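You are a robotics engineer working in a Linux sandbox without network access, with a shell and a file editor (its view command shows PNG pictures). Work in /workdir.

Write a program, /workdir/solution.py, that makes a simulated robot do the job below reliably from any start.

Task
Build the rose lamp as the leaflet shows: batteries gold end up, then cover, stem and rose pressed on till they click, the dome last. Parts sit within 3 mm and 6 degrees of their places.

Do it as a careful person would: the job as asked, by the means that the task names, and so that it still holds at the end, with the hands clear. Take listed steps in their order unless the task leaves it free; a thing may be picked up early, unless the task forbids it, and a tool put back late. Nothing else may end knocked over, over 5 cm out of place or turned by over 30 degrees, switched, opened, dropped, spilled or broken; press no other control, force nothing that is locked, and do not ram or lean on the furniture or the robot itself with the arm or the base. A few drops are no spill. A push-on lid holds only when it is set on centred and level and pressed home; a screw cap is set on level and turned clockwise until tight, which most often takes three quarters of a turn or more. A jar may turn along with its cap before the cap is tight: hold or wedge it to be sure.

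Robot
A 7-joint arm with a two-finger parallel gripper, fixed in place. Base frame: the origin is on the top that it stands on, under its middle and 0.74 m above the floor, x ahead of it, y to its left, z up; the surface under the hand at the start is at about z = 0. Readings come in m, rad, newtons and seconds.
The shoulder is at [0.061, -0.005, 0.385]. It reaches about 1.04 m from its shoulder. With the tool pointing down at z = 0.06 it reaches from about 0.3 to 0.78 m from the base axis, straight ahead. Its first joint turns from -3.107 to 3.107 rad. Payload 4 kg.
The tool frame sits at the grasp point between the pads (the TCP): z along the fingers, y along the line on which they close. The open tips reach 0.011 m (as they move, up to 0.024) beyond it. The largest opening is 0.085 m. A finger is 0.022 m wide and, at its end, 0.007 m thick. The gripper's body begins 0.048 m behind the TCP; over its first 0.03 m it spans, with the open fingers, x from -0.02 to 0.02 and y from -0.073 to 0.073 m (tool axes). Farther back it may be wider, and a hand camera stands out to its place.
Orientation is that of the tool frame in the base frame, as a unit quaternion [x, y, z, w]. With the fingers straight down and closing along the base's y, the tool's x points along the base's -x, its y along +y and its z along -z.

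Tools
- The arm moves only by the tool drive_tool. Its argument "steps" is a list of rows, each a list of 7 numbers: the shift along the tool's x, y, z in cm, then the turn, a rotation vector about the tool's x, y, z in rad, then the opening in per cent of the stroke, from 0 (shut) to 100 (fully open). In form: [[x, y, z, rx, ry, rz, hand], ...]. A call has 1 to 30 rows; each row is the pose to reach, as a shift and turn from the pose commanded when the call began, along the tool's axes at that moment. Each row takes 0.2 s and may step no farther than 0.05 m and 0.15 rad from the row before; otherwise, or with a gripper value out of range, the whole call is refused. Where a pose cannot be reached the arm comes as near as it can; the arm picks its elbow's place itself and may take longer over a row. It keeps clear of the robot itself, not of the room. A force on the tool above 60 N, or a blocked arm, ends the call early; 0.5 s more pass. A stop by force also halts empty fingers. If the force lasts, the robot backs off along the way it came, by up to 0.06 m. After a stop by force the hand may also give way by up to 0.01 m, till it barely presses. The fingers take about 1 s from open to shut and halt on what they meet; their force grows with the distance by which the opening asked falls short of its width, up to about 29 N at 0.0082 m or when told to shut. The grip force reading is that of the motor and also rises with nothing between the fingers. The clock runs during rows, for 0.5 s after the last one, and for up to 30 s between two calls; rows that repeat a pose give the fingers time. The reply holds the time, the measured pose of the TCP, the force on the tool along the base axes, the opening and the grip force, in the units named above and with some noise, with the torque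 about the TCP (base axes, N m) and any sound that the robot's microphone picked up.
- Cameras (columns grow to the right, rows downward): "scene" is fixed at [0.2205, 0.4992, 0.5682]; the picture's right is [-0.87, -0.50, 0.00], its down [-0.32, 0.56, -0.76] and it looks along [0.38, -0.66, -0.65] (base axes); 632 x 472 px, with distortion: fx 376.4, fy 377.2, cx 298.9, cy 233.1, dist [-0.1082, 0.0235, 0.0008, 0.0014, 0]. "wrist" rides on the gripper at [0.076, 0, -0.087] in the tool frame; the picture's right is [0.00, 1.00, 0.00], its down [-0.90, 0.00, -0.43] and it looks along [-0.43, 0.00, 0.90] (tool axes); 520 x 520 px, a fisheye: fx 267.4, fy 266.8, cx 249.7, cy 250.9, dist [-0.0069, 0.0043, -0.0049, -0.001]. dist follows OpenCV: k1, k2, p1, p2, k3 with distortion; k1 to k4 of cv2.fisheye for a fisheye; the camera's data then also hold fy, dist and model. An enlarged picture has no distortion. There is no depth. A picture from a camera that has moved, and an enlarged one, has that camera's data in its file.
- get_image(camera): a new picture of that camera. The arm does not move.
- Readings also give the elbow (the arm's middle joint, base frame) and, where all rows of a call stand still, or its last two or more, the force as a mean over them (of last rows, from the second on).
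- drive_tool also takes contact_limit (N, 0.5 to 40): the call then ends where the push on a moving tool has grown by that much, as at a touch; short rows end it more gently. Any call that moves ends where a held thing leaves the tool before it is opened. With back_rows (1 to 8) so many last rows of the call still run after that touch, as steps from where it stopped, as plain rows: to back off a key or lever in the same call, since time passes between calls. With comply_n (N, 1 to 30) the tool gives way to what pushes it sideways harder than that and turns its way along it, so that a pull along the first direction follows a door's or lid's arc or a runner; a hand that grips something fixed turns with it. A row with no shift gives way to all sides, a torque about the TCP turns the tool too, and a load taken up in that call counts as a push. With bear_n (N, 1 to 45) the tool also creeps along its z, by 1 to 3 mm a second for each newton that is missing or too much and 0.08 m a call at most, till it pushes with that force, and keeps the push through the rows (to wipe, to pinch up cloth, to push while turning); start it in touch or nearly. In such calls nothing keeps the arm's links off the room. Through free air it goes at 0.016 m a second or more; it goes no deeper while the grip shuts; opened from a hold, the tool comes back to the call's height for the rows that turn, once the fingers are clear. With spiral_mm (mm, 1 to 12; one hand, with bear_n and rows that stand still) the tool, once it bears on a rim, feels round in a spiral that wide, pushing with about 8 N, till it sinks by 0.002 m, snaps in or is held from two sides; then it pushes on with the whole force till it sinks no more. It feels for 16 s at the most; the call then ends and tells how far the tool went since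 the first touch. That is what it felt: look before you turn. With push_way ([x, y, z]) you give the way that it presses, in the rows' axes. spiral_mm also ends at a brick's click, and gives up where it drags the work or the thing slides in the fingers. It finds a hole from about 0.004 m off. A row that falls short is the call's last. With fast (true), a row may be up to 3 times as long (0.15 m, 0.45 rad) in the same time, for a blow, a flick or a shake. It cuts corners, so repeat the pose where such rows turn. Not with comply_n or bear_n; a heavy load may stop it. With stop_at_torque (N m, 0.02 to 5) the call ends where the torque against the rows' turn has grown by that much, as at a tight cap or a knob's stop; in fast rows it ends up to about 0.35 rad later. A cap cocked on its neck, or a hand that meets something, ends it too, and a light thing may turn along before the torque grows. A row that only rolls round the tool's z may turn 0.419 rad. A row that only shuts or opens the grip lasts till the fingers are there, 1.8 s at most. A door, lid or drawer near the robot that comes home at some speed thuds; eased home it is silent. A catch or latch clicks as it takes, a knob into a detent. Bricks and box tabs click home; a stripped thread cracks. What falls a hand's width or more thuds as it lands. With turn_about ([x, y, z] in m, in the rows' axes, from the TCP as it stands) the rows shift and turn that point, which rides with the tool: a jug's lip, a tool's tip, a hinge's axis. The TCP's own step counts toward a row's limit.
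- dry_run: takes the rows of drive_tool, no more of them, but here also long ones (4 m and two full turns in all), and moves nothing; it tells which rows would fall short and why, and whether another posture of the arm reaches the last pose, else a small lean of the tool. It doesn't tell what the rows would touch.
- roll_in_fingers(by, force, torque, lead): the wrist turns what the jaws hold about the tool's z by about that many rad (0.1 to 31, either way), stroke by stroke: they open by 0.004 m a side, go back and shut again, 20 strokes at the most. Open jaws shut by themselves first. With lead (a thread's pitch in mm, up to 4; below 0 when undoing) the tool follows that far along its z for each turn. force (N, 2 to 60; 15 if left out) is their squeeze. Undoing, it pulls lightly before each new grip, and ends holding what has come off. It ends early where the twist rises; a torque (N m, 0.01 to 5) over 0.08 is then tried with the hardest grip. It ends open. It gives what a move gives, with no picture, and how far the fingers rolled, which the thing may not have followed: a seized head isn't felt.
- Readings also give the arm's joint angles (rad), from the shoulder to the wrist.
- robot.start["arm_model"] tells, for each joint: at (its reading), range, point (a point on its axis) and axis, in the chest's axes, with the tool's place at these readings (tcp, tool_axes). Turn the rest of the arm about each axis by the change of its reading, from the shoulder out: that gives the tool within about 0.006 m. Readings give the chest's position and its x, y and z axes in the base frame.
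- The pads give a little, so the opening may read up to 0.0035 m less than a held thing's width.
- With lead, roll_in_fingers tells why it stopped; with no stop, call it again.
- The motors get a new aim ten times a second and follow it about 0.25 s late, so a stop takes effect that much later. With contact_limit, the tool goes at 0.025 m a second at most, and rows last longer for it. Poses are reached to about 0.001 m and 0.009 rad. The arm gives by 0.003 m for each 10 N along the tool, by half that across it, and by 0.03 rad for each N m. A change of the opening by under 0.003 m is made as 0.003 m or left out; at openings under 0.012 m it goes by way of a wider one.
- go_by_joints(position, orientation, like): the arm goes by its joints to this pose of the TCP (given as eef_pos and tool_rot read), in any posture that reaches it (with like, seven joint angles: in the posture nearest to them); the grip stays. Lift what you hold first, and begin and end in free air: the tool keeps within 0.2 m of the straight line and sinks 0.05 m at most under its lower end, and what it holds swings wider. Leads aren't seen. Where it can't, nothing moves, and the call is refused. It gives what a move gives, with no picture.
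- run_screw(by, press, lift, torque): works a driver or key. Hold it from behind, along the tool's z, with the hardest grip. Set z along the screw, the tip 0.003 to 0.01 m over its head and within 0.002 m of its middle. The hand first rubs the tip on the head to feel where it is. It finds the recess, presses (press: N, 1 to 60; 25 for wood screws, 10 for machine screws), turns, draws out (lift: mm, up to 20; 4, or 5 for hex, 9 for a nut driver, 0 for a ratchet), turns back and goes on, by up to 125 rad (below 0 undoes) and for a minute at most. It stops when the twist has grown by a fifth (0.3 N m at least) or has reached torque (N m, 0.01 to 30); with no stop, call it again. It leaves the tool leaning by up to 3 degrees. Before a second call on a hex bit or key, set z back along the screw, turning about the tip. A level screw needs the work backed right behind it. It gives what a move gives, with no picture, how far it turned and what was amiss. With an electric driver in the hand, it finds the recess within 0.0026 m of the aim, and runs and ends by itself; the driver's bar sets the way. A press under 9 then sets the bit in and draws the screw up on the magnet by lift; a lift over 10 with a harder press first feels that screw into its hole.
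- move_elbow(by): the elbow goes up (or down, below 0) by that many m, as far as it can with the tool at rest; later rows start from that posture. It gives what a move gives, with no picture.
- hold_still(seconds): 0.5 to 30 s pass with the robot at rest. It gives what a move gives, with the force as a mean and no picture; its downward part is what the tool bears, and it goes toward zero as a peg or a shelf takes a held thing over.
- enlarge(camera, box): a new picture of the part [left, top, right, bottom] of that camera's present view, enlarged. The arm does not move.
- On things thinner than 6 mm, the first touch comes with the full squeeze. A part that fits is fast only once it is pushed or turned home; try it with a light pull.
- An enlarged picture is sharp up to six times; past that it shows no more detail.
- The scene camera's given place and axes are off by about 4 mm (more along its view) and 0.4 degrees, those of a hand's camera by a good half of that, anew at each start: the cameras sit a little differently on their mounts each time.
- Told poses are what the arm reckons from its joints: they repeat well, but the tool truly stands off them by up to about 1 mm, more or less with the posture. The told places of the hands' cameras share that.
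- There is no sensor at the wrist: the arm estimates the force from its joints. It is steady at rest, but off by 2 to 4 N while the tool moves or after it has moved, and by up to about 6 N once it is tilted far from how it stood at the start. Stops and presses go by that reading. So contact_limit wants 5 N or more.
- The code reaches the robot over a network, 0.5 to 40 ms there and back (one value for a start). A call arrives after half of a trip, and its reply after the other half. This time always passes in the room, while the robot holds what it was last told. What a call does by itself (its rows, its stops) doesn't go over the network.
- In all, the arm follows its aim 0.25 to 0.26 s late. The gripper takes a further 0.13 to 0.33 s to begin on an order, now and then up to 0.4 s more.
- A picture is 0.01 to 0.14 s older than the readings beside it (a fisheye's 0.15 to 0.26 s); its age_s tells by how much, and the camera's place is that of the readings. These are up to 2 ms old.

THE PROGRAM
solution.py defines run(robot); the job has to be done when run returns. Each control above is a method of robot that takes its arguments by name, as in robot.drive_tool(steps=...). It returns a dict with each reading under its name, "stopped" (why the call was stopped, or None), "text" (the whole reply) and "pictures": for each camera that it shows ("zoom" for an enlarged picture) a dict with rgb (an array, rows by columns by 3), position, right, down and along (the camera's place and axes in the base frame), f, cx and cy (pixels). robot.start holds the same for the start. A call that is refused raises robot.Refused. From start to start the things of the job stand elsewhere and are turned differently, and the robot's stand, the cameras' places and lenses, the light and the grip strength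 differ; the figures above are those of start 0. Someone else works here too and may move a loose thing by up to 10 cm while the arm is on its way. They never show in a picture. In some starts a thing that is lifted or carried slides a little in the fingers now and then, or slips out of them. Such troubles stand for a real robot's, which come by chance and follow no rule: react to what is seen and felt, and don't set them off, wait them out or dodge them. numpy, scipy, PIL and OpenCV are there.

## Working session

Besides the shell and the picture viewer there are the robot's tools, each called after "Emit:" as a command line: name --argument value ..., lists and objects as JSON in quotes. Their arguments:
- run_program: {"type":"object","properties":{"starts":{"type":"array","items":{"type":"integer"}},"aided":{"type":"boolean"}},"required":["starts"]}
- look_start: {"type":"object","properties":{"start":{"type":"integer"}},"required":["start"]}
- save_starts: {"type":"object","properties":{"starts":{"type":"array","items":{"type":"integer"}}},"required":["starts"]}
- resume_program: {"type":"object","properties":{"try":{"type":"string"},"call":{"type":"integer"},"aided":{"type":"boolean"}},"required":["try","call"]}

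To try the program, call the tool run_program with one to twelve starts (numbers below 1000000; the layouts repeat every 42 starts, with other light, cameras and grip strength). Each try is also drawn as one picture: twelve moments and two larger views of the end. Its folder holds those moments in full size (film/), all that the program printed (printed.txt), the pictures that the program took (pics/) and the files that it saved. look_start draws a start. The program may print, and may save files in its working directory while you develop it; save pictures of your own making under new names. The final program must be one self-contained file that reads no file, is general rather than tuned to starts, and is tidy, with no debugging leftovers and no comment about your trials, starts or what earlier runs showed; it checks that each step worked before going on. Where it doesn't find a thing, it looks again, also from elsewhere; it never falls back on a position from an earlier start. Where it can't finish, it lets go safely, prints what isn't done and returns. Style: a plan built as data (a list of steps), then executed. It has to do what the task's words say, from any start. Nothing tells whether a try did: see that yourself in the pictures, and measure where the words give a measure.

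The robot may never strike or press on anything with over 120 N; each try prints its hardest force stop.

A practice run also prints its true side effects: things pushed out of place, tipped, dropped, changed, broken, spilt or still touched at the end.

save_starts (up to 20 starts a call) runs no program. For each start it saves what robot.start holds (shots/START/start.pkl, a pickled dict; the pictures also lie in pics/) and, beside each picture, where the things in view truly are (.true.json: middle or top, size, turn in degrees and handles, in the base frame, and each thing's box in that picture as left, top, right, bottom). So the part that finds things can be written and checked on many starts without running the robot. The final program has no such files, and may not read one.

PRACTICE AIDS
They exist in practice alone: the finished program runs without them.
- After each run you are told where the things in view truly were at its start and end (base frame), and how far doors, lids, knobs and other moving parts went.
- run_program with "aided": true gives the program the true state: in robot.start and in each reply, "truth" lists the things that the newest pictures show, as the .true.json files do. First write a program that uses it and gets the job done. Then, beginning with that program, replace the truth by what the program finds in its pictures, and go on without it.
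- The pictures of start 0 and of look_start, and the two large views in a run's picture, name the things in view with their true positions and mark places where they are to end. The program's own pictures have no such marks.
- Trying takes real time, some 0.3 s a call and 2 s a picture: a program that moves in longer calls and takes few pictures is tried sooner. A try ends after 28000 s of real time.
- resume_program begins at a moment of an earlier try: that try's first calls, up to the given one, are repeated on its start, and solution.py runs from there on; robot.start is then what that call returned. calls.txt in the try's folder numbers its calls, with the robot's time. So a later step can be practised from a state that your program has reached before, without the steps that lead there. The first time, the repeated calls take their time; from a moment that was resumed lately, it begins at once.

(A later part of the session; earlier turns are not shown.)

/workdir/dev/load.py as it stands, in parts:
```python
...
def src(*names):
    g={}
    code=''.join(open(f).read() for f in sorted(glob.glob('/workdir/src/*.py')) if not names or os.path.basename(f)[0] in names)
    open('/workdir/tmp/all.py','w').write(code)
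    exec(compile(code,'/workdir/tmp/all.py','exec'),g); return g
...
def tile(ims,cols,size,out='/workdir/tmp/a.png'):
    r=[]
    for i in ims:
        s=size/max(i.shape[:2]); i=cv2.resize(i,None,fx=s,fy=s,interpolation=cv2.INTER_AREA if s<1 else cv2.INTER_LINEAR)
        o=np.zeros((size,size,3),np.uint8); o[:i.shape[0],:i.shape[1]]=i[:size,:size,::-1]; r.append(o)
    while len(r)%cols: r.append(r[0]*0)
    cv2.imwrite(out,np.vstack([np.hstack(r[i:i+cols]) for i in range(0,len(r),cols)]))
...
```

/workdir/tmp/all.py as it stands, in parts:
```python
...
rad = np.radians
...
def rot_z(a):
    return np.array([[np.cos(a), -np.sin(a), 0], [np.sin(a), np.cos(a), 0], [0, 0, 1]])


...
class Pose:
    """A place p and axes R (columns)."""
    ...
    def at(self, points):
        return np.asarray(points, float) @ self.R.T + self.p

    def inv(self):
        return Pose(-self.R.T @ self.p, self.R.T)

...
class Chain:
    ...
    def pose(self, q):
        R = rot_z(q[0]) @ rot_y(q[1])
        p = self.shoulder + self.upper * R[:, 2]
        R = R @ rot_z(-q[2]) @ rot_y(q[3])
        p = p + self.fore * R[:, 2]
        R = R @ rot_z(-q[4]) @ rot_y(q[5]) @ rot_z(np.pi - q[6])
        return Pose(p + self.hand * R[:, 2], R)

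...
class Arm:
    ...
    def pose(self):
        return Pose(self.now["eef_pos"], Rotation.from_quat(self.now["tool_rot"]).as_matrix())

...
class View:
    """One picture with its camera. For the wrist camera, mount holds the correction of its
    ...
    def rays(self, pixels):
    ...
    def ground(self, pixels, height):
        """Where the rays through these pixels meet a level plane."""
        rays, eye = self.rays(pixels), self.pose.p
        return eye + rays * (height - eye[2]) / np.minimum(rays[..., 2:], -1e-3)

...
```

```bash
cd /workdir && cat dev/dbg.py dev/e4.py dev/load.py dev/mont.py dev/grip.py; cat tmp/tab.txt | head -80
```

```text
import pickle, time
np.set_printoptions(precision=4,suppress=True,linewidth=170)
def show(arm,tag=''):
    l=arm.now
    print(tag,'t',l['t'],'p',l['eef_pos'],'F',l['contact_force'],'T',l['torque'],'open',l['opening'],'g',l['grip_force'],'stop',l['stopped'],{k:v for k,v in l.items() if k not in('t','eef_pos','contact_force','torque','opening','grip_force','stopped','text','pictures','truth','tool_rot','joint angles','elbow','chest position','chest axes','arm_model') and 'allow' not in k})
def T(reply,name): return [t for t in reply['truth'] if t['name']==name]
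def ts(t): return '%s %s yaw %s tilt %s z %s'%(t['name'],t['centre'],t['yaw'],t['tilt'],t['foot_top_z'])
def run(robot):
    a=Arm(robot); e=Eye(a); ch=a.chain
    tr={}
    for t in robot.start['truth']: tr.setdefault(t['name'],[]).append(t)
    def tp(t): return Pose([*t['centre'][:2],t['foot_top_z'][0]],rot_z(rad(t['yaw'])))
    B=tp(tr['lamp base'][0]); h=ch.inward(B.p)
    def still(): a.follow([a.pose])
    views=[]
    for dh,z in ((-2.1,0.12),(-1,0.22),(0,0.12),(2.1,0.12)):
        a.travel(Pose(B.p+z*UP,aim(h+dh)),0.2 if not views else 0); still(); views.append(e.zoom(B.p+0.03*UP,0.06))
    B,q=fit_outline(SHAPES['base'],B,views,[.005,.005,5e-4,1e-5,1e-5,.05],mount=e.mount); print('base',B.p,np.degrees(B.yaw),q,e.mount)
    def look(kind,P,mid,r,R,hgt=0.1):
        vs=[]
        for dh in (1.2,0):
            a.travel(Pose(P.p+UP*(mid+hgt),rot_z(dh)@R),0.2 if dh else 0); still(); vs.append(e.zoom(P.p+mid*UP,r))
        P2,q=fit_outline(SHAPES[kind],P,vs,[.004,.004,.001,1e-4,1e-4,.05 if kind=='leaf' else 1e-4]); print(kind,P.p,P2.p,q); return P2
    def job(kind,name,P,mid,r,width,tipz,goal,entry,force,R=None,Rg=None):
        R=aim(ch.inward(P.p)) if R is None else R
        P=look(kind,P,mid,r,R,0.08)
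        G=Pose(P.p+UP*(tipz+tip_reach(width)),R)
        a.asked=min(STROKE,width+0.02)
        a.go(G.raised(0.02)); a.go(G,0.01); a.settle(G); show(a,'at'); a.grip(0); show(a,'grip')
        hold=a.pose.inv()@P
        a.go(G.raised(0.03),0.01); show(a,'lift')
        Rg=aim(h) if Rg is None else Rg
        W=Pose(goal-Rg@hold.p,Rg)
        a.travel(W.raised(entry+0.02),0.2 if kind!='dome' else 0.3); a.go(W.raised(entry+0.003),0.01); a.settle(W.raised(entry+0.003)); show(a,'over'); print('  err',a.pose.p-W.p)
        e.zoom(a.pose.at(hold.p)+UP*mid*0.5,r+0.01)
        for f in force:
            a.drive([a.pose]*10,bear_n=f); show(a,'bear %s'%f); print('  rel',a.pose.p-W.p)
        v=e.zoom(a.pose.at(hold.p)+UP*mid*0.5,r+0.01)
        a.grip(min(STROKE,width+0.008)); show(a,'open')
        a.go(a.pose.raised(0.08))
        r=robot.enlarge(camera='wrist',box=[130,130,390,390]); print([ts(t) for t in T(r,name)])
        a.asked=STROKE
    for t,w in zip(tr['battery'],WELLS):
        w=B.at(w); d=np.arctan2(*(w-B.p)[1::-1]); d=d if abs(wrap(d-h))<np.pi/2 else d+np.pi
        job('battery','battery',tp(t),0.03,0.03,0.014,0.037,w+UP*0.006,0.034,(6,6,10),Rg=aim(d))
    job('cover','battery cover',tp(tr['battery cover'][0]),0.02,0.04,0.06,0.01,B.p+UP*FELT,0.026,(5,10,15,20,30))
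    job('stem','light stem',tp(tr['light stem'][0]),0.025,0.025,0.012,0.018,B.p+UP*0.060,0.011,(5,10,15,20,30))
    for t,s in zip(tr['leaf pick'],SLOTS):
        P=tp(t); d=P.yaw+np.pi/2; d=d if abs(wrap(d-ch.inward(P.p)))<np.pi/2 else d+np.pi
        g=B.yaw+np.pi/2; g=g if abs(wrap(g-h))<np.pi/2 else g+np.pi
        job('leaf','leaf pick',P,0.04,0.04,0.002,0.052,B.at(s)+UP*0.022,0.012,(5,10),aim(d),aim(g))
    job('rose','lamp rose',tp(tr['lamp rose'][0]),0.025,0.03,0.04,0.018,B.p+UP*0.093,0.011,(5,10,15,20,30),Rg=aim(g+np.pi/2 if abs(wrap(g+np.pi/2-h))<np.pi/2 else g-np.pi/2)@spin([0,0,np.pi/2]))
    job('dome','lamp dome',tp(tr['lamp dome'][0]),0.135,0.03,0.02,0.125,B.p+UP*LEDGE,0.11,(5,5,5,5,10))
    robot.enlarge(camera='scene',box=[330,230,500,380])
import json,glob,cv2,numpy as np,pickle,sys,os
def src(*names):
    g={}
    code=''.join(open(f).read() for f in sorted(glob.glob('/workdir/src/*.py')) if not names or os.path.basename(f)[0] in names)
    open('/workdir/tmp/all.py','w').write(code)
    exec(compile(code,'/workdir/tmp/all.py','exec'),g); return g
def data(run,name):
    d=sorted(glob.glob(f'/workdir/runs/{run}*'))[-1]
    f=glob.glob(f'{d}/pics/{name}*.png')[0]
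    j=json.load(open(f[:-4]+'.json')); j['rgb']=cv2.imread(f)[:,:,::-1].copy(); return j
def tile(ims,cols,size,out='/workdir/tmp/a.png'):
    r=[]
    for i in ims:
        s=size/max(i.shape[:2]); i=cv2.resize(i,None,fx=s,fy=s,interpolation=cv2.INTER_AREA if s<1 else cv2.INTER_LINEAR)
        o=np.zeros((size,size,3),np.uint8); o[:i.shape[0],:i.shape[1]]=i[:size,:size,::-1]; r.append(o)
    while len(r)%cols: r.append(r[0]*0)
    cv2.imwrite(out,np.vstack([np.hstack(r[i:i+cols]) for i in range(0,len(r),cols)]))
np.set_printoptions(precision=4,suppress=True,linewidth=170)
def overlay(shape,pose,v,blockers=(),col=(0,255,255),im=None):
    im=v.rgb.copy() if im is None else im
    local,n,i,o=shape.outline(v,pose,[*blockers,*v.blockers])
    for p in v.pixels(pose.at(local)): cv2.circle(im,(int(round(p[0]*16)),int(round(p[1]*16))),14,col,-1,cv2.LINE_AA,4)
    return im
import cv2,glob,numpy as np,sys
run=sys.argv[1]; pat=sys.argv[2]; cols=int(sys.argv[3]); size=int(sys.argv[4]) if len(sys.argv)>4 else 520
d=sorted(glob.glob(f'/workdir/runs/{run}*'))[-1]
f=sorted(glob.glob(f'{d}/pics/{pat}.png'))
if len(sys.argv)>5:
    f=eval('f[%s]'%sys.argv[5]) if ':' in sys.argv[5] else [x for x in f if int(x.split('/')[-1].split('_')[0]) in eval('[%s]'%sys.argv[5])]
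ims=[]
for x in f:
    i=cv2.imread(x); s=size/max(i.shape[:2]); i=cv2.resize(i,None,fx=s,fy=s,interpolation=cv2.INTER_AREA)
    o=np.zeros((size,size,3),np.uint8); o[:i.shape[0],:i.shape[1]]=i[:size,:size]
    cv2.putText(o,x.split('/')[-1][:-4],(4,16),0,0.5,(0,255,255),1); ims.append(o)
while len(ims)%cols: ims.append(ims[0]*0)
cv2.imwrite('/workdir/tmp/a.png',np.vstack([np.hstack(ims[i:i+cols]) for i in range(0,len(ims),cols)]))
from load import *
g=src(); globals().update(g)
def boxes(w):
    y,z=w/2,tip_reach(w); out=[]
    for s in (-1,1):
        for x,t,z0,z1 in ((0.011,0.0075,0,0.038),(0.012,0.015,0.014,0.04),(0.015,0.031,0.034,0.06)):
            out.append(((-x,s*y,z-z1),(x,s*(y+t),z-z0)))
    out+=[((-0.02,-0.073,-0.095),(0.02,0.073,-0.04)),((-0.04,-0.045,-0.15),(0.04,0.045,-0.065)),((-0.047,-0.047,-0.36),(0.047,0.047,-0.14)),
      ((0.03,-0.022,-0.125),(0.105,0.022,-0.075)),((0.03,-0.05,-0.185),(0.09,0.05,-0.14))]
    return out
def draw(im,v,tool,bs):
    for k,(lo,hi) in enumerate(bs):
        c=tool.at(corners(lo,hi))
        for i in range(8):
            for j in range(i):
                if bin(i^j).count('1')==1:
                    P=np.linspace(c[i],c[j],8)
                    if (((P-v.pose.p)@v.pose.axis)<0.01).any(): continue
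                    cv2.polylines(im,[np.round(v.pixels(P)).astype(np.int32)],False,[(0,255,255),(255,0,255),(255,255,0)][k%3],1)
    return im
m=np.array([0.0006,-0.0005,0.0004,0.0049,-0.0029,0.0022])
it=Pose([0.076,0,-0.087],np.array([[0,1,0],[-0.9026,0,-0.4305],[-0.4305,0,0.9026]]).T)
ims=[]
for n,w in (('037',0.0141),('139',0.0603),('110',0.022)):
    v=View(data('009',n),m); ims.append(draw(v.rgb.copy(),v,v.told@it.inv(),boxes(w)[:7]))
for s in (14,22,23):
    d=pickle.load(open(f'/workdir/shots/{s}/start.pkl','rb')); v=View(d['pictures']['scene'])
    tool=Pose(d['eef_pos'],Rotation.from_quat(d['tool_rot']).as_matrix())
    c=v.pixels(tool.at([0,0,-0.08])).astype(int); k=3
    v.rgb=cv2.resize(v.rgb,None,fx=k,fy=k,interpolation=cv2.INTER_CUBIC); v.f=v.f*k; v.centre=(v.centre+.5)*k-.5
    im=draw(v.rgb.copy(),v,tool,boxes(0.085)); c=c*k
    ims.append(im[max(0,c[1]-280):max(0,c[1]-280)+560,max(0,c[0]-280):max(0,c[0]-280)+560])
tile(ims,3,520)
== start 0 eef [0.4927, 0.2296, 0.3365] [0.001, 1.0, 0.0, 0.0] scene [0.2205 0.4992 0.5682]
  battery           [0.492, 0.315, 0.025] yaw -40.0 tilt 0 [0.0, 0.051] loc [-0.026 -0.196] r 0.584
  battery           [0.499, 0.201, 0.029] yaw -135.0 tilt 0 [0.004, 0.055] loc [ 0.05 -0.11] r 0.538
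  battery           [0.52, 0.385, 0.025] yaw 146.0 tilt 0 [0.0, 0.051] loc [-0.095 -0.225] r 0.647
  battery cover     [0.651, 0.056, 0.037] yaw -135.0 tilt 0 [0.018, 0.055] loc [0.045 0.1  ] r 0.653
  lamp base         [0.442, -0.002, 0.02] yaw 150.0 tilt 0 [0.0, 0.04] loc [ 0.234 -0.007] r 0.442
  lamp dome         [0.411, -0.201, 0.072] yaw 63.0 tilt 0 [0.0, 0.143] loc [0.396 0.112] r 0.458
  lamp parts board  [0.612, 0.159, 0.009] yaw -135.0 tilt 0 [0.0, 0.018] loc [-0. -0.] r 0.632
  lamp rose         [0.745, 0.139, 0.038] yaw 5.0 tilt 0 [0.018, 0.058] loc [-0.08   0.108] r 0.758
  leaf pick         [0.633, 0.138, 0.042] yaw -135.0 tilt 0 [0.006, 0.078] loc [-0.     0.029] r 0.648
  leaf pick         [0.675, 0.18, 0.042] yaw -135.0 tilt 0 [0.006, 0.078] loc [-0.06   0.029] r 0.699
  light stem        [0.751, 0.221, 0.006] yaw -19.0 tilt 91 [-0.001, 0.013] loc [-0.142  0.054] r 0.783
== start 1 eef [0.198, 0.4014, 0.338] [0.001, 1.0, 0.0, 0.0] scene [0.3997 0.6497 0.7273]
  battery           [0.463, 0.304, 0.029] yaw -137.0 tilt 0 [0.004, 0.055] loc [ 0.049 -0.11 ] r 0.554
  battery           [0.503, 0.342, 0.029] yaw -137.0 tilt 0 [0.004, 0.055] loc [-0.006 -0.111] r 0.608
  battery           [0.509, 0.471, 0.025] yaw 132.0 tilt 0 [0.0, 0.051] loc [-0.099 -0.201] r 0.693
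  battery cover     [0.609, 0.153, 0.037] yaw -137.0 tilt 0 [0.018, 0.055] loc [0.045 0.1  ] r 0.628
  lamp base         [0.342, 0.183, 0.02] yaw -21.0 tilt 0 [0.0, 0.04] loc [ 0.22  -0.104] r 0.388
  lamp dome         [0.36, -0.036, 0.072] yaw 57.0 tilt 0 [0.0, 0.143] loc [0.356 0.068] r 0.362
  lamp rose         [0.679, 0.352, 0.02] yaw -141.0 tilt 0 [0.0, 0.04] loc [-0.142  0.002] r 0.765
  leaf pick         [0.595, 0.235, 0.042] yaw -137.0 tilt 0 [0.006, 0.078] loc [-0.001  0.03 ] r 0.640
  leaf pick         [0.639, 0.276, 0.042] yaw -137.0 tilt 0 [0.006, 0.078] loc [-0.061  0.031] r 0.696
  light stem        [0.514, 0.256, 0.029] yaw -137.0 tilt 0 [0.007, 0.051] loc [ 0.044 -0.04 ] r 0.574
== start 2 eef [0.5031, 0.2055, 0.3035] [0.001, 1.0, 0.0, 0.0] scene [0.2201 0.649  0.5683]
  battery           [0.516, 0.362, 0.025] yaw 16.0 tilt 0 [0.0, 0.051] loc [-0.026 -0.211] r 0.630
  battery           [0.636, 0.383, 0.025] yaw -24.0 tilt 0 [0.0, 0.051] loc [-0.125 -0.141] r 0.742
  battery           [0.708, 0.346, 0.025] yaw 110.0 tilt 0 [0.0, 0.051] loc [-0.15  -0.064] r 0.788
  battery cover     [0.686, 0.092, 0.037] yaw -135.0 tilt 0 [0.018, 0.055] loc [0.045 0.1  ] r 0.692
  lamp base         [0.488, 0.075, 0.02] yaw 148.0 tilt 0 [0.0, 0.04] loc [ 0.197 -0.028] r 0.494
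  lamp dome         [0.434, -0.127, 0.072] yaw -106.0 tilt 0 [0.0, 0.143] loc [0.378 0.077] r 0.452
  lamp parts board  [0.647, 0.194, 0.009] yaw -135.0 tilt 0 [0.0, 0.018] loc [0. 0.] r 0.675
  lamp rose         [0.749, 0.166, 0.038] yaw -130.0 tilt 0 [0.018, 0.058] loc [-0.052  0.092] r 0.767
  leaf pick         [0.668, 0.173, 0.042] yaw -135.0 tilt 0 [0.006, 0.078] loc [0.   0.03] r 0.690
  leaf pick         [0.711, 0.216, 0.042] yaw -135.0 tilt 0 [0.006, 0.078] loc [-0.06  0.03] r 0.743
  light stem        [0.587, 0.191, 0.029] yaw -135.0 tilt 0 [0.007, 0.051] loc [ 0.045 -0.04 ] r 0.617
  rose lamp leaflet [0.763, -0.064, 0.133] yaw -135.0 tilt 0 [0.0, 0.265] loc [0.101 0.265] r 0.766
== start 3 eef [0.4625, 0.0963, 0.3573] [-0.001, 1.0, 0.0, 0.001] scene [0.0509 0.6494 0.7283]
  battery           [0.482, 0.438, 0.025] yaw -138.0 tilt 0 [0.0, 0.051] loc [-0.006 -0.239] r 0.651
  battery           [0.57, 0.433, 0.025] yaw 169.0 tilt 0 [0.0, 0.051] loc [-0.065 -0.174] r 0.716
  battery           [0.72, 0.371, 0.025] yaw 76.0 tilt 0 [0.0, 0.051] loc [-0.127 -0.024] r 0.810
  battery cover     [0.686, 0.162, 0.037] yaw -135.0 tilt 0 [0.018, 0.055] loc [0.045 0.1  ] r 0.705
  lamp base         [0.463, 0.155, 0.02] yaw -140.0 tilt 0 [0.0, 0.04] loc [ 0.208 -0.053] r 0.488
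  lamp dome         [0.342, -0.043, 0.072] yaw -155.0 tilt 0 [0.0, 0.143] loc [0.433 0.002] r 0.345
  lamp parts board  [0.647, 0.265, 0.009] yaw -135.0 tilt 0 [0.0, 0.018] loc [-0. -0.] r 0.699
  lamp rose         [0.626, 0.21, 0.038] yaw 70.0 tilt 0 [0.018, 0.058] loc [0.053 0.024] r 0.660
  leaf pick         [0.668, 0.244, 0.042] yaw -135.0 tilt 0 [0.006, 0.078] loc [-0.     0.029] r 0.711
  leaf pick         [0.711, 0.286, 0.042] yaw -135.0 tilt 0 [0.006, 0.078] loc [-0.06  0.03] r 0.766
  light stem        [0.789, 0.316, 0.006] yaw 127.0 tilt 91 [-0.001, 0.013] loc [-0.137  0.064] r 0.850
  rose lamp leaflet [0.75, -0.01, 0.133] yaw -135.0 tilt 0 [0.0, 0.265] loc [0.121 0.267] r 0.750
== start 4 eef [0.5197, -0.159, 0.2981] [0.001, 1.0, 0.0, 0.0] scene [0.3999 0.6488 0.5685]
  battery           [0.593, -0.013, 0.025] yaw 165.0 tilt 0 [0.0, 0.051] loc [-0.048 -0.257] r 0.593
  battery           [0.644, -0.039, 0.025] yaw -40.0 tilt 0 [0.0, 0.051] loc [-0.099 -0.231] r 0.645
  battery           [0.707, -0.136, 0.025] yaw -10.0 tilt 0 [0.0, 0.051] loc [-0.162 -0.134] r 0.720
  battery cover     [0.5, -0.37, 0.037] yaw 180.0 tilt 0 [0.018, 0.055] loc [0.045 0.1  ] r 0.622
  lamp base         [0.348, -0.142, 0.02] yaw -5.0 tilt 0 [0.0, 0.04] loc [ 0.197 -0.128] r 0.376
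  lamp dome         [0.182, -0.286, 0.072] yaw -164.0 tilt 0 [0.0, 0.143] loc [0.363 0.016] r 0.339
  lamp parts board  [0.545, -0.27, 0.009] yaw -180.0 tilt 0 [0.0, 0.018] loc [-0.  0.] r 0.608
  lamp rose         [0.589, -0.375, 0.038] yaw 135.0 tilt 0 [0.018, 0.058] loc [-0.044  0.105] r 0.698
  leaf pick         [0.545, -0.3, 0.042] yaw 180.0 tilt 0 [0.006, 0.078] loc [-0.    0.03] r 0.622
  leaf pick         [0.605, -0.3, 0.042] yaw -180.0 tilt 0 [0.006, 0.078] loc [-0.06  0.03] r 0.675
  light stem        [0.675, -0.237, 0.006] yaw 94.0 tilt 91 [-0.001, 0.013] loc [-0.13  -0.033] r 0.715
  rose lamp leaflet [0.45, -0.533, 0.133] yaw -179.0 tilt 0 [0.0, 0.265] loc [0.095 0.263] r 0.698
== start 5 eef [0.3004, -0.443, 0.3174] [-0.001, 1.0, -0.001, 0.0] scene [ 0.3999 -0.4993  0.5679]
  battery           [0.628, -0.117, 0.025] yaw -89.0 tilt 0 [0.0, 0.051] loc [ 0.017 -0.153] r 0.639
  battery           [0.704, -0.084, 0.025] yaw 58.0 tilt 0 [0.0, 0.051] loc [-0.059 -0.186] r 0.709
  battery           [0.776, -0.102, 0.025] yaw -161.0 tilt 0 [0.0, 0.051] loc [-0.131 -0.168] r 0.783
  battery cover     [0.6, -0.37, 0.037] yaw 180.0 tilt 0 [0.018, 0.055] loc [0.045 0.1  ] r 0.705
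  lamp base         [0.342, -0.125, 0.02] yaw 48.0 tilt 0 [0.0, 0.04] loc [ 0.303 -0.145] r 0.364
  lamp dome         [0.31, -0.339, 0.072] yaw 177.0 tilt 0 [0.0, 0.143] loc [0.335 0.069] r 0.459
  lamp rose         [0.778, -0.323, 0.02] yaw 17.0 tilt 0 [0.0, 0.04] loc [-0.133  0.053] r 0.842
  leaf pick         [0.645, -0.3, 0.042] yaw 180.0 tilt 0 [0.006, 0.078] loc [-0.    0.03] r 0.711
  leaf pick         [0.705, -0.3, 0.042] yaw 180.0 tilt 0 [0.006, 0.078] loc [-0.06  0.03] r 0.766
  light stem        [0.6, -0.23, 0.029] yaw 180.0 tilt 0 [0.007, 0.051] loc [ 0.045 -0.04 ] r 0.643
  rose lamp leaflet [0.535, -0.532, 0.133] yaw 179.0 tilt 0 [0.0, 0.265] loc [0.11  0.262] r 0.754
== start 6 eef [0.5399, 0.0647, 0.3186] [0.0, 1.0, 0.001, 0.001] scene [0.0505 0.6491 0.5682]
  battery           [0.505, 0.424, 0.025] yaw 17.0 tilt 0 [0.0, 0.051] loc [-0.024 -0.216] r 0.659
  battery           [0.653, 0.447, 0.025] yaw 87.0 tilt 0 [0.0, 0.051] loc [-0.145 -0.128] r 0.791
  battery           [0.812, 0.329, 0.025] yaw -24.0 tilt 0 [0.0, 0.051] loc [-0.173  0.068] r 0.876
  battery cover     [0.68, 0.152, 0.037] yaw -135.0 tilt 0 [0.018, 0.055] loc [0.045 0.1  ] r 0.697
  lamp base         [0.383, 0.169, 0.02] yaw -13.0 tilt 0 [0.0, 0.04] loc [ 0.243 -0.122] r 0.419
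```

View /workdir/start0/pics/000_scene.png

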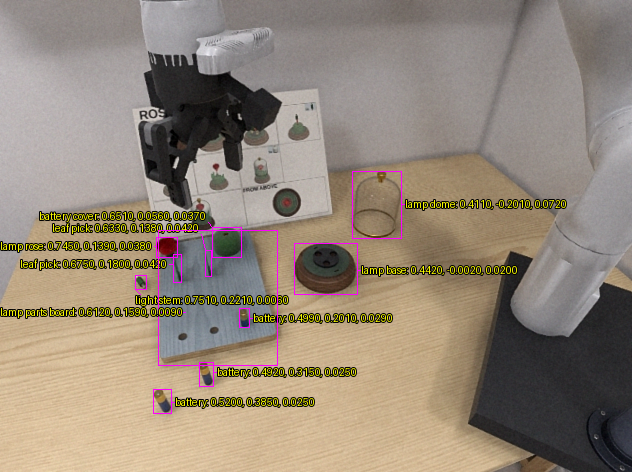

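View /workdir/start0/pics/000_wrist.png

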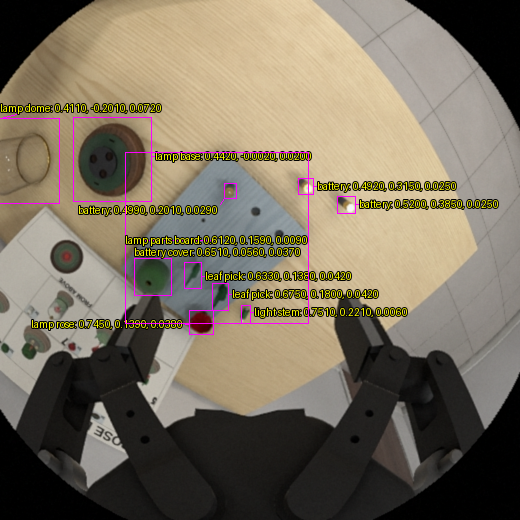

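```bash
cd /workdir && ls runs runs/009*; cat runs/009*/printed.txt | cut -c1-230 | head -120
```

```text
runs:
002_start1
004_start8
005_start0
006_start27
007_start27
008_start23
009_start8

runs/009_start8:
calls.txt
film
film.png
pics
printed.txt
solution.py
base [0.3343 0.1722 0.0005] 3.7351457142489557 0.8430613460393092 [ 0.0006 -0.0005  0.0004  0.0049 -0.0029  0.0022]
battery [0.599 0.414 0.   ] [ 0.5988  0.4123 -0.0002] 0.467005076142132
at t 31.8 p [0.599, 0.4131, 0.0605] F [0.0, 0.6, 0.6] T [-0.28, -0.18, 0.06] open 0.0339 g 0.0 stop None {}
grip t 33.3 p [0.599, 0.4131, 0.0605] F [-0.3, 0.7, 0.6] T [-0.28, -0.19, 0.07] open 0.0141 g 30.7 stop None {'mean force': [-0.14, 0.58, 0.61]}
lift t 34.8 p [0.5985, 0.4122, 0.0913] F [-0.8, 0.3, -1.5] T [-0.02, -0.27, 0.07] open 0.0141 g 31.0 stop None {}
over t 43.0 p [0.333, 0.1893, 0.104] F [0.1, -0.6, 0.3] T [-0.14, -0.13, 0.11] open 0.0141 g 30.6 stop None {}
  err [ 0.0003 -0.0006  0.0368]
bear 6 t 45.6 p [0.3329, 0.1894, 0.0885] F [1.0, 0.6, 0.9] T [-0.37, 0.01, 0.09] open 0.0141 g 30.7 stop None {'mean force': [1.31, 0.59, 0.62]}
  rel [ 0.0002 -0.0005  0.0213]
bear 6 t 48.1 p [0.3334, 0.1897, 0.0736] F [0.0, 0.3, 1.0] T [-0.2, -0.15, 0.31] open 0.0141 g 30.5 stop None {'mean force': [0.45, 1.06, 0.32]}
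  rel [ 0.0007 -0.0002  0.0064]
bear 10 t 50.6 p [0.3339, 0.19, 0.0669] F [-1.6, -0.3, 9.8] T [-0.13, -0.35, 0.22] open 0.0141 g 31.2 stop None {'mean force': [-1.38, -0.32, 6.9]}
  rel [ 0.0012  0.0001 -0.0003]
open t 52.7 p [0.3338, 0.19, 0.0669] F [-0.7, 0.5, 0.4] T [-0.28, -0.28, 0.29] open 0.0216 g 0.0 stop None {'mean force': [-0.68, 0.65, 0.46]}
['battery [0.334, 0.191, 0.031] yaw -153.0 tilt 0 z [0.006, 0.057]', 'battery [0.412, 0.43, 0.025] yaw -96.0 tilt 0 z [0.0, 0.051]', 'battery [0.447, 0.352, 0.025] yaw 88.0 tilt 0 z [0.0, 0.051]']
battery [0.412 0.43  0.   ] [ 0.4116  0.4289 -0.0001] 0.5384615384615384
at t 67.4 p [0.4111, 0.4293, 0.0609] F [1.0, 0.1, 0.8] T [-0.07, -0.04, 0.22] open 0.0339 g 0.1 stop None {}
grip t 69.1 p [0.4111, 0.4294, 0.061] F [1.0, -0.6, 0.4] T [-0.11, -0.08, 0.18] open 0.0141 g 30.8 stop None {'mean force': [1.04, -0.72, 0.15]}
lift t 70.7 p [0.4117, 0.4292, 0.0909] F [0.4, -1.3, -2.2] T [0.01, -0.36, -0.01] open 0.0141 g 31.1 stop None {}
over t 78.5 p [0.32, 0.1633, 0.1048] F [0.6, -0.5, 0.2] T [-0.21, -0.22, 0.16] open 0.0141 g 31.1 stop None {}
  err [0.0005 0.0006 0.0372]
bear 6 t 81.0 p [0.3196, 0.1631, 0.0941] F [0.8, -0.9, 2.6] T [-0.06, -0.18, 0.04] open 0.0141 g 30.9 stop None {'mean force': [0.53, -0.63, 1.44]}
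  rel [0.0001 0.0004 0.0265]
bear 6 t 83.5 p [0.3199, 0.1628, 0.0857] F [0.0, -0.6, 1.4] T [-0.04, -0.08, 0.2] open 0.0141 g 30.6 stop None {'mean force': [0.4, -0.39, 1.36]}
  rel [0.0004 0.0001 0.0181]
bear 10 t 86.0 p [0.3201, 0.1624, 0.0669] F [-1.0, -1.1, 11.6] T [-0.21, -0.07, 0.1] open 0.0141 g 31.1 stop None {'mean force': [-0.46, -0.39, 3.17]}
  rel [ 0.0006 -0.0003 -0.0007]
open t 87.8 p [0.3201, 0.1624, 0.067] F [-0.2, -0.3, -0.7] T [-0.03, -0.21, 0.0] open 0.0219 g 0.0 stop None {'mean force': [-0.17, -0.47, -0.53]}
['battery [0.334, 0.191, 0.031] yaw -153.0 tilt 0 z [0.006, 0.057]', 'battery [0.32, 0.163, 0.031] yaw -112.0 tilt 0 z [0.006, 0.057]', 'battery [0.447, 0.352, 0.025] yaw 88.0 tilt 0 z [0.0, 0.051]']
battery [0.447 0.352 0.   ] [0.4471 0.3507 0.0005] 0.4746192893401015
at t 102.7 p [0.447, 0.3517, 0.0612] F [0.0, -1.8, -0.4] T [-0.07, -0.18, 0.05] open 0.0339 g 0.1 stop None {}
grip t 104.4 p [0.447, 0.3516, 0.061] F [-0.1, -1.8, -0.4] T [-0.04, -0.21, 0.05] open 0.0144 g 30.0 stop None {'mean force': [-0.17, -1.88, -0.42]}
lift t 105.9 p [0.4473, 0.35, 0.0918] F [0.2, 0.0, -0.8] T [-0.19, -0.29, 0.22] open 0.0141 g 30.5 stop None {}
over t 113.9 p [0.3512, 0.1656, 0.1036] F [-1.9, -1.2, 0.2] T [-0.04, -0.33, -0.03] open 0.0141 g 30.4 stop None {}
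  err [0.0005 0.0003 0.0366]
bear 6 t 116.4 p [0.351, 0.1647, 0.0929] F [-0.3, -0.8, 1.1] T [-0.29, -0.3, -0.02] open 0.0141 g 30.5 stop None {'mean force': [-1.01, -1.29, 1.29]}
  rel [ 0.0003 -0.0006  0.0259]
bear 6 t 118.9 p [0.3511, 0.1649, 0.0816] F [-0.2, -1.9, 2.5] T [-0.53, -0.3, 0.0] open 0.0141 g 30.8 stop None {'mean force': [0.18, -1.97, 1.21]}
  rel [ 0.0004 -0.0004  0.0146]
bear 10 t 121.5 p [0.351, 0.1647, 0.0672] F [-1.7, -2.9, 5.6] T [-0.12, -0.51, 0.13] open 0.0141 g 30.7 stop None {'mean force': [-0.42, -1.94, 2.41]}
  rel [ 0.0003 -0.0006  0.0002]
open t 123.2 p [0.351, 0.1647, 0.0672] F [-1.7, 0.0, 1.1] T [-0.07, -0.52, 0.15] open 0.0216 g 0.0 stop None {'mean force': [-1.68, -0.48, 1.23]}
['battery [0.334, 0.192, 0.031] yaw -153.0 tilt 0 z [0.006, 0.057]', 'battery [0.32, 0.164, 0.031] yaw -112.0 tilt 0 z [0.006, 0.057]', 'battery [0.351, 0.166, 0.031] yaw 20.0 tilt 0 z [0.006, 0.057]']
cover [0.615 0.163 0.018] [0.6138 0.1608 0.0161] 0.3442340791738382
at t 139.0 p [0.614, 0.161, 0.0453] F [0.8, -1.1, 1.7] T [0.19, -0.16, 0.2] open 0.0801 g 0.1 stop None {}
grip t 141.0 p [0.6142, 0.1609, 0.0455] F [0.4, -1.1, 4.7] T [0.13, -0.18, 0.19] open 0.0603 g 30.3 stop None {'mean force': [0.42, -1.2, 3.19]}
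lift t 142.3 p [0.6134, 0.1601, 0.074] F [-0.9, 1.1, -0.6] T [-0.41, -0.2, 0.17] open 0.0603 g 31.0 stop None {}
over t 150.5 p [0.3356, 0.1727, 0.0936] F [0.7, 0.8, -1.0] T [-0.32, -0.05, 0.21] open 0.0603 g 30.9 stop None {}
  err [0.0008 0.0003 0.0297]
bear 5 t 153.0 p [0.3355, 0.1726, 0.0854] F [1.1, 0.4, 1.7] T [-0.24, -0.08, 0.2] open 0.0603 g 30.5 stop None {'mean force': [1.12, 0.46, 1.46]}
  rel [0.0007 0.0002 0.0215]
bear 10 t 155.6 p [0.3355, 0.173, 0.0676] F [-0.2, -0.4, 3.7] T [-0.11, -0.05, 0.21] open 0.0603 g 30.5 stop None {'mean force': [-0.28, -0.21, 1.45]}
  rel [0.0007 0.0006 0.0037]
bear 15 t 158.1 p [0.3343, 0.1722, 0.0625] F [-2.1, -2.3, 15.7] T [-0.17, -0.15, 0.16] open 0.0603 g 30.3 stop None {'mean force': [-1.91, -2.35, 12.3]}
  rel [-0.0005 -0.0002 -0.0014]
bear 20 t 160.6 p [0.3343, 0.1721, 0.0602] F [-2.4, -3.3, 17.9] T [0.01, -0.29, 0.17] open 0.0603 g 31.4 stop None {'mean force': [-2.65, -2.83, 18.0], 'heard': 'snap'}
  rel [-0.0005 -0.0003 -0.0037]
bear 30 t 163.1 p [0.3356, 0.1727, 0.0526] F [-2.5, -3.4, 30.7] T [-0.12, 0.05, 0.25] open 0.0603 g 30.7 stop None {'mean force': [-2.33, -3.38, 25.65]}
  rel [ 0.0008  0.0003 -0.0113]
open t 165.3 p [0.3355, 0.1727, 0.0526] F [0.4, -1.0, 1.5] T [-0.16, -0.18, 0.26] open 0.0681 g 0.1 stop None {'mean force': [0.29, -1.04, 1.61]}
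['battery cover [0.335, 0.173, 0.053] yaw -119.0 tilt 0 z [0.034, 0.071]']
stem [0.516 0.262 0.007] [0.5159 0.2606 0.0079] 0.8626760563380281
at t 180.4 p [0.5158, 0.2609, 0.0506] F [-1.8, -0.3, 1.8] T [-0.17, -0.36, -0.04] open 0.0315 g 0.1 stop None {}
grip t 182.1 p [0.5158, 0.2608, 0.0506] F [-1.6, -0.4, 1.6] T [-0.2, -0.37, -0.04] open 0.012 g 31.0 stop None {'mean force': [-1.6, -0.44, 1.72]}
lift t 183.4 p [0.5155, 0.2603, 0.0804] F [-0.1, -1.0, -0.8] T [0.15, -0.18, 0.0] open 0.012 g 30.6 stop None {}
over t 190.6 p [0.3341, 0.1725, 0.1167] F [0.3, 2.6, -0.3] T [-0.36, -0.12, 0.1] open 0.012 g 30.6 stop None {}
  err [-0.0002  0.0001  0.0135]
bear 5 t 193.2 p [0.3346, 0.1725, 0.112] F [-0.9, 0.7, 4.4] T [-0.25, -0.08, 0.2] open 0.012 g 30.8 stop None {'mean force': [-0.76, 1.22, 3.41]}
  rel [0.0003 0.0001 0.0088]
bear 10 t 195.7 p [0.3345, 0.1725, 0.1086] F [-0.9, 0.0, 9.5] T [-0.29, 0.0, 0.25] open 0.012 g 30.2 stop None {'mean force': [-0.75, 0.1, 7.94]}
  rel [0.0002 0.0001 0.0054]
bear 15 t 198.2 p [0.3349, 0.1725, 0.1039] F [0.8, -2.3, 13.6] T [-0.47, 0.16, 0.21] open 0.012 g 31.1 stop None {'mean force': [-0.13, -1.15, 12.21], 'heard': 'snap'}
  rel [0.0006 0.0001 0.0007]
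bear 20 t 200.7 p [0.3351, 0.1731, 0.1018] F [-0.2, -1.1, 18.7] T [-0.21, -0.04, 0.06] open 0.012 g 30.8 stop None {'mean force': [0.2, -1.44, 18.71]}
  rel [ 0.0008  0.0007 -0.0014]
bear 30 t 203.2 p [0.3357, 0.1733, 0.0951] F [0.0, -2.7, 28.8] T [-0.26, -0.16, 0.15] open 0.0123 g 30.8 stop None {'mean force': [0.08, -2.5, 25.69]}
  rel [ 0.0014  0.0009 -0.0081]
open t 205.4 p [0.3357, 0.1732, 0.0955] F [0.7, -0.4, -0.3] T [-0.17, -0.12, 0.15] open 0.0201 g 0.2 stop None {'mean force': [0.74, -0.59, -0.45]}
['light stem [0.335, 0.174, 0.082] yaw -134.0 tilt 1 z [0.06, 0.105]']
leaf [0.64  0.286 0.006] [0.6395 0.2849 0.0066] 0.5607476635514018
at t 220.4 p [0.6394, 0.2852, 0.0826] F [-0.7, 0.6, 1.5] T [-0.29, -0.22, 0.14] open 0.0219 g 0.2 stop None {}
grip t 222.3 p [0.6394, 0.2851, 0.0826] F [-0.9, 0.3, 1.7] T [-0.28, -0.21, 0.13] open 0.0021 g 24.0 stop None {'mean force': [-0.76, 0.31, 1.48]}
lift t 223.6 p [0.6393, 0.2853, 0.1123] F [1.3, -1.1, -0.7] T [0.06, -0.03, 0.12] open 0.0021 g 24.6 stop None {}
over t 233.2 p [0.296, 0.1691, 0.1136] F [0.3, 0.7, 0.9] T [-0.32, -0.11, -0.06] open 0.0021 g 24.4 stop None {}
  err [-0.0002 -0.      0.0151]
bear 5 t 235.8 p [0.2962, 0.1687, 0.1081] F [-0.1, -0.7, 1.3] T [-0.14, -0.13, 0.16] open 0.0021 g 24.5 stop None {'mean force': [-0.01, -0.69, 2.52]}
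  rel [-0.     -0.0004  0.0096]
bear 10 t 238.3 p [0.2959, 0.1689, 0.0987] F [0.6, -0.4, 7.5] T [-0.24, -0.16, -0.04] open 0.0021 g 24.7 stop None {'mean force': [0.43, -0.47, 5.95]}
  rel [-0.0003 -0.0002  0.0002]
open t 240.4 p [0.2959, 0.1688, 0.0987] F [0.6, 0.0, 0.7] T [-0.13, -0.1, -0.04] open 0.0099 g 0.1 stop None {'mean force': [0.51, -0.08, 0.97]}
['leaf pick [0.296, 0.171, 0.058] yaw 4.0 tilt 0 z [0.022, 0.094]', 'leaf pick [0.597, 0.244, 0.042] yaw -135.0 tilt 0 z [0.006, 0.078]']
leaf [0.598 0.244 0.006] [0.597  0.2425 0.0062] 0.5734597156398105
at t 254.7 p [0.5963, 0.2427, 0.0824] F [-0.5, -0.6, 1.0] T [-0.33, -0.21, 0.06] open 0.0225 g 0.1 stop None {}
grip t 256.4 p [0.5964, 0.2427, 0.0824] F [-0.4, -0.3, 0.8] T [-0.37, -0.2, 0.09] open 0.0021 g 24.9 stop None {'mean force': [-0.44, -0.46, 0.87]}
lift t 257.7 p [0.5974, 0.2427, 0.1116] F [-1.1, -1.3, 1.8] T [-0.01, -0.41, 0.07] open 0.0021 g 24.9 stop None {}
over t 267.3 p [0.3728, 0.1738, 0.1135] F [0.6, 0.7, 1.2] T [-0.18, -0.03, 0.29] open 0.0021 g 24.1 stop None {}
  err [ 0.0002 -0.      0.0148]
bear 5 t 269.9 p [0.3728, 0.1738, 0.109] F [-0.1, 0.3, 4.4] T [0.0, -0.15, 0.14] open 0.0021 g 24.5 stop None {'mean force': [0.57, 0.0, 2.76]}
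  rel [ 0.0002 -0.      0.0103]
bear 10 t 272.4 p [0.3728, 0.1741, 0.0987] F [-0.1, 0.4, 9.7] T [-0.39, 0.05, 0.14] open 0.0021 g 24.9 stop None {'mean force': [0.26, 0.11, 5.03]}
  rel [ 0.0002  0.0003 -0.    ]
open t 274.1 p [0.3727, 0.1741, 0.0987] F [0.7, 0.8, 1.4] T [-0.32, -0.02, 0.18] open 0.0099 g 0.1 stop None {'mean force': [0.59, 0.67, 1.67]}
['leaf pick [0.296, 0.171, 0.058] yaw 4.0 tilt 0 z [0.022, 0.094]', 'leaf pick [0.373, 0.176, 0.058] yaw 3.0 tilt 0 z [0.022, 0.094]']
rose [0.574 0.467 0.   ] [0.574  0.4667 0.0027] 0.25109170305676853
at t 289.1 p [0.5741, 0.4668, 0.0428] F [-0.3, -1.6, -0.1] T [-0.04, -0.25, -0.05] open 0.0603 g 0.0 stop None {}
grip t 291.1 p [0.574, 0.4669, 0.043] F [-0.2, -1.6, 0.1] T [0.0, -0.27, -0.09] open 0.0429 g 30.8 stop None {'mean force': [-0.33, -1.49, 0.09]}
lift t 292.6 p [0.5732, 0.4662, 0.0729] F [0.3, 1.2, 0.2] T [-0.47, -0.05, 0.05] open 0.0429 g 30.4 stop None {}
over t 302.3 p [0.3342, 0.1718, 0.1478] F [-1.5, -2.3, 0.9] T [0.06, -0.32, 0.11] open 0.0429 g 30.9 stop None {}
  err [-0.0002 -0.0002  0.014 ]
bear 5 t 304.8 p [0.3343, 0.1721, 0.145] F [-1.8, -1.5, 4.7] T [0.06, -0.35, 0.3] open 0.0429 g 30.5 stop None {'mean force': [-1.94, -1.61, 3.88]}
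  rel [-0.0001  0.0001  0.0112]
bear 10 t 307.4 p [0.3347, 0.1721, 0.142] F [-1.1, -1.4, 9.8] T [0.05, -0.1, 0.09] open 0.0429 g 30.5 stop None {'mean force': [-1.31, -1.37, 8.47]}
  rel [0.0003 0.0001 0.0082]
bear 15 t 309.9 p [0.3347, 0.1716, 0.1365] F [-0.8, -1.5, 12.8] T [-0.12, 0.05, 0.22] open 0.0429 g 30.5 stop None {'mean force': [-1.04, -1.12, 11.95], 'heard': 'snap'}
  rel [ 0.0003 -0.0004  0.0027]
bear 20 t 312.4 p [0.3349, 0.1719, 0.1362] F [-1.2, -2.1, 20.4] T [-0.02, -0.12, 0.16] open 0.0429 g 30.4 stop None {'mean force': [-1.44, -1.93, 19.43]}
  rel [ 0.0005 -0.0001  0.0024]
bear 30 t 314.9 p [0.3351, 0.1727, 0.136] F [-2.8, -2.1, 30.4] T [-0.13, -0.13, 0.2] open 0.0429 g 30.8 stop None {'mean force': [-2.54, -2.26, 29.32]}
  rel [0.0007 0.0007 0.0022]
open t 317.1 p [0.3344, 0.1724, 0.1365] F [0.2, -1.2, 1.9] T [-0.01, -0.16, 0.2] open 0.048 g 0.0 stop None {'mean force': [0.11, -1.02, 2.0]}
```

```bash
cd /workdir && cat > dev/scenes.py <<'E'
from load import *
ims=[]
for s in eval(sys.argv[1]):
    d=pickle.load(open(f'/workdir/shots/{s}/start.pkl','rb')); i=np.array(d['pictures'][sys.argv[2]]['rgb']).copy()
    cv2.putText(i,str(s),(5,25),0,0.9,(255,255,0),2); ims.append(i)
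tile(ims,4,400)
E
cd dev && python3 scenes.py 'range(1,13)' scene
```

```text
(no output)
```

View /workdir/tmp/a.png

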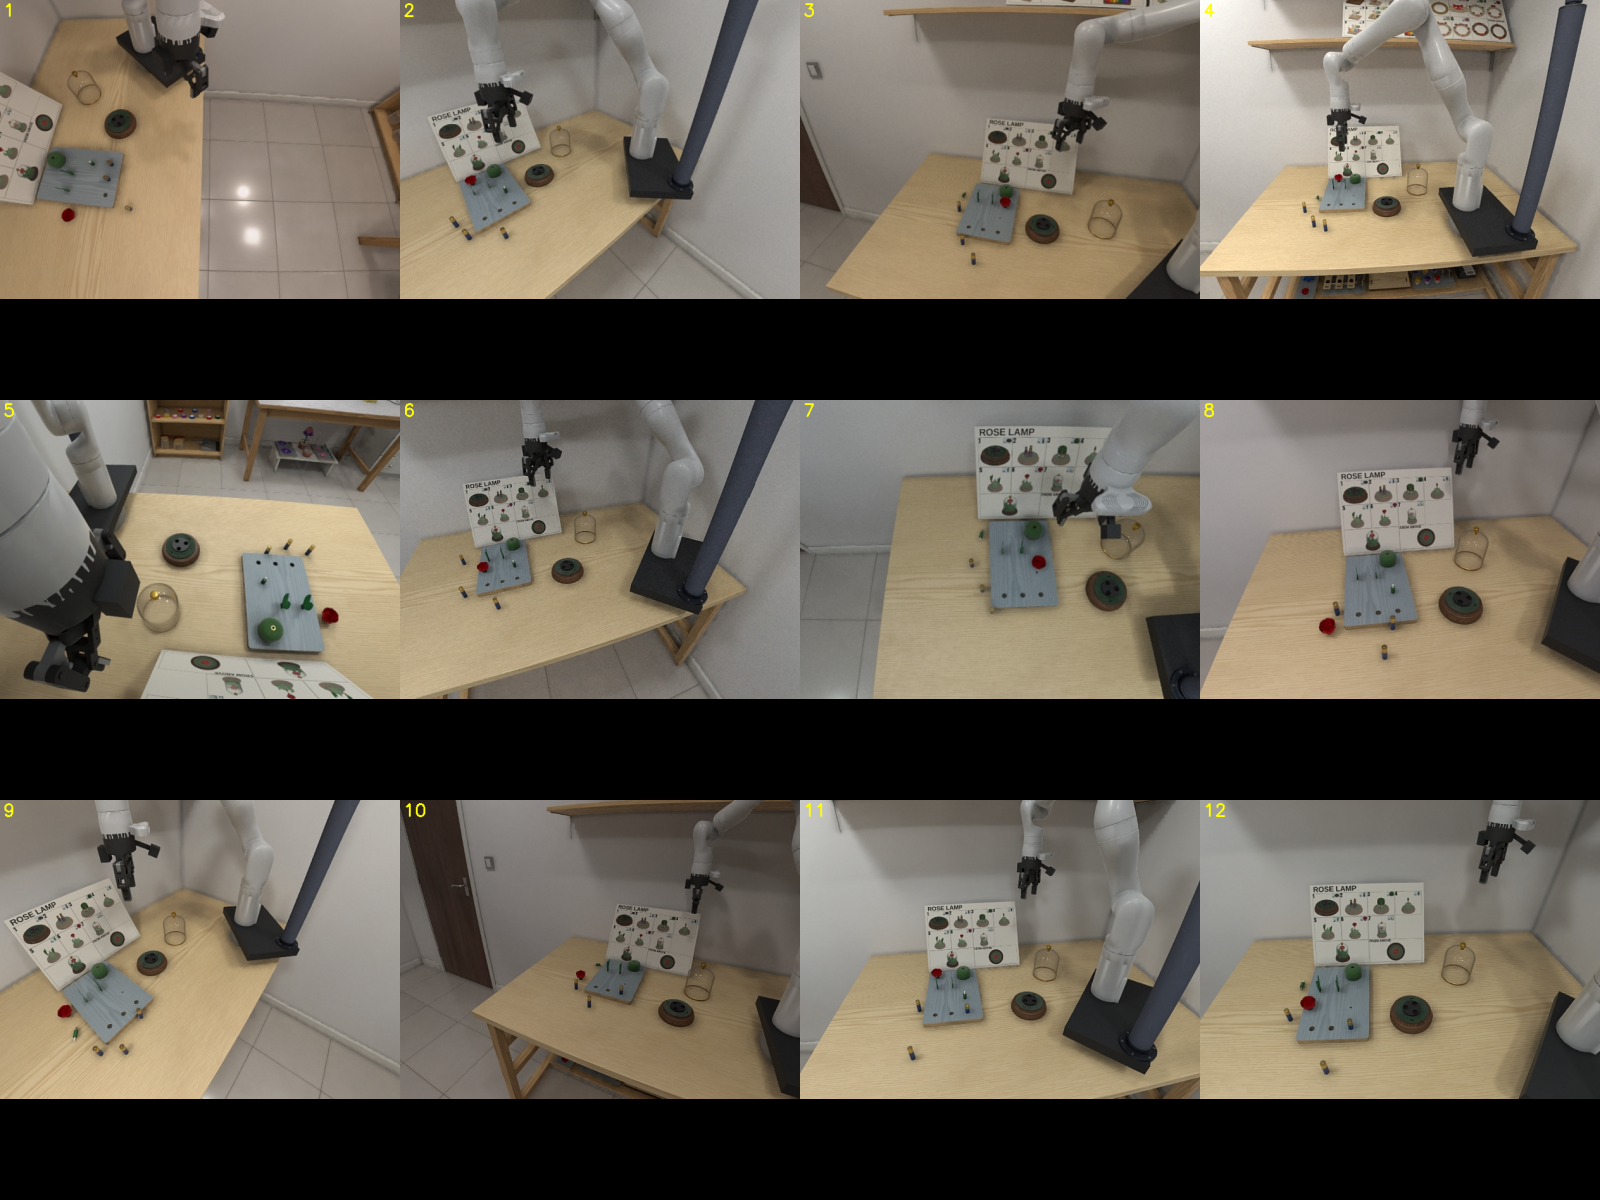

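```bash
cd /workdir/dev && cat > shelf.py <<'E'
from load import *
g=src(); globals().update(g)
def truth(s):
    out={}
    for f in glob.glob(f'/workdir/shots/{s}/pics/*.true.json'):
        j=json.load(open(f)); j=j if isinstance(j,list) else j.get('things',j)
        for t in j: out.setdefault(t['name'],t)
    return out
A=[];B=[]
for s,px in ((3,(134,17)),(4,(76,68)),(10,(234,16))):
    d=pickle.load(open(f'/workdir/shots/{s}/start.pkl','rb')); v=View(d['pictures']['scene']); t=truth(s)
    L=t.get('rose lamp leaflet') or t['lamp parts board']; print(s,L['name'],L['centre'],L['yaw'])
    F=Pose([*L['centre'][:2],0],rot_z(rad(L['yaw']))).inv()
    o=F.at(v.pose.p); r=F.R@v.rays(np.array([px],float))[0]; print(o,r)
    for y in (-0.1,-0.05,0,0.1): print('   ',o+r*(y-o[1])/r[1])
for s,pxs in ((2,[(447,295),(535,0)]),(4,[(506,368),(585,20)]),(6,[(470,305),(590,10)])):
    d=pickle.load(open(f'/workdir/shots/{s}/start.pkl','rb')); v=View(d['pictures']['scene'])
    print(s,v.ground(np.array(pxs[:1],float),0.03),v.pose.p)
E
python3 shelf.py; python3 -c "
import json,glob
print(json.dumps(json.load(open(glob.glob('/workdir/shots/3/pics/*scene*.true.json')[0])))[:900])"
```

```text
3 rose lamp leaflet [0.75, -0.01, 0.133] -135.0
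[ 0.0281 -0.9606  0.7283] [-0.5641  0.8257  0.0061]
    [-0.5598 -0.1     0.7347]
    [-0.594  -0.05    0.7351]
    [-0.6281  0.      0.7355]
    [-0.6965  0.1     0.7362]
4 rose lamp leaflet [0.45, -0.533, 0.133] -179.0
[ 0.0295 -1.1825  0.5685] [-0.4471  0.8857  0.1248]
    [-0.517  -0.1     0.7211]
    [-0.5422 -0.05    0.7281]
    [-0.5675 -0.      0.7352]
    [-0.618   0.1     0.7492]
10 rose lamp leaflet [0.558, -0.427, 0.133] 180.0
[ 0.1576 -1.076   0.5684] [-0.5585  0.8196  0.1275]
    [-0.5075 -0.1     0.7202]
    [-0.5416 -0.05    0.7279]
    [-0.5757  0.      0.7357]
    [-0.6438  0.1     0.7513]
2 [[-0.1127  0.1152  0.03  ]] [0.2201 0.649  0.5683]
4 [[-0.1276  0.102   0.03  ]] [0.3999 0.6488 0.5685]
6 [[-0.0907  0.0892  0.03  ]] [0.0505 0.6491 0.5682]
{"time_s": 0.0, "things": [{"name": "lamp base", "centre": [0.463, 0.155, 0.02], "size": [0.126, 0.126, 0.04], "yaw": -140.0, "tilt": 0, "foot_top_z": [0.0, 0.04], "box": [356, 338, 411, 387]}, {"name": "battery", "centre": [0.57, 0.433, 0.025], "size": [0.014, 0.014, 0.05], "yaw": 169.0, "tilt": 0, "foot_top_z": [0.0, 0.051], "box": [252, 369, 260, 388]}, {"name": "battery", "centre": [0.482, 0.438, 0.025], "size": [0.014, 0.014, 0.05], "yaw": -138.0, "tilt": 0, "foot_top_z": [0.0, 0.051], "box": [270, 399, 278, 419]}, {"name": "battery", "centre": [0.72, 0.371, 0.025], "size": [0.014, 0.014, 0.05], "yaw": 76.0, "tilt": 0, "foot_top_z": [0.0, 0.051], "box": [248, 318, 255, 335]}, {"name": "leaf pick", "centre": [0.711, 0.286, 0.042], "size": [0.004, 0.04, 0.072], "yaw": -135.0, "tilt": 0, "foot_top_z": [0.006, 0.078], "box": [279, 298, 283, 320]}, {"name": "leaf pick", "centre": [0.668,
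```

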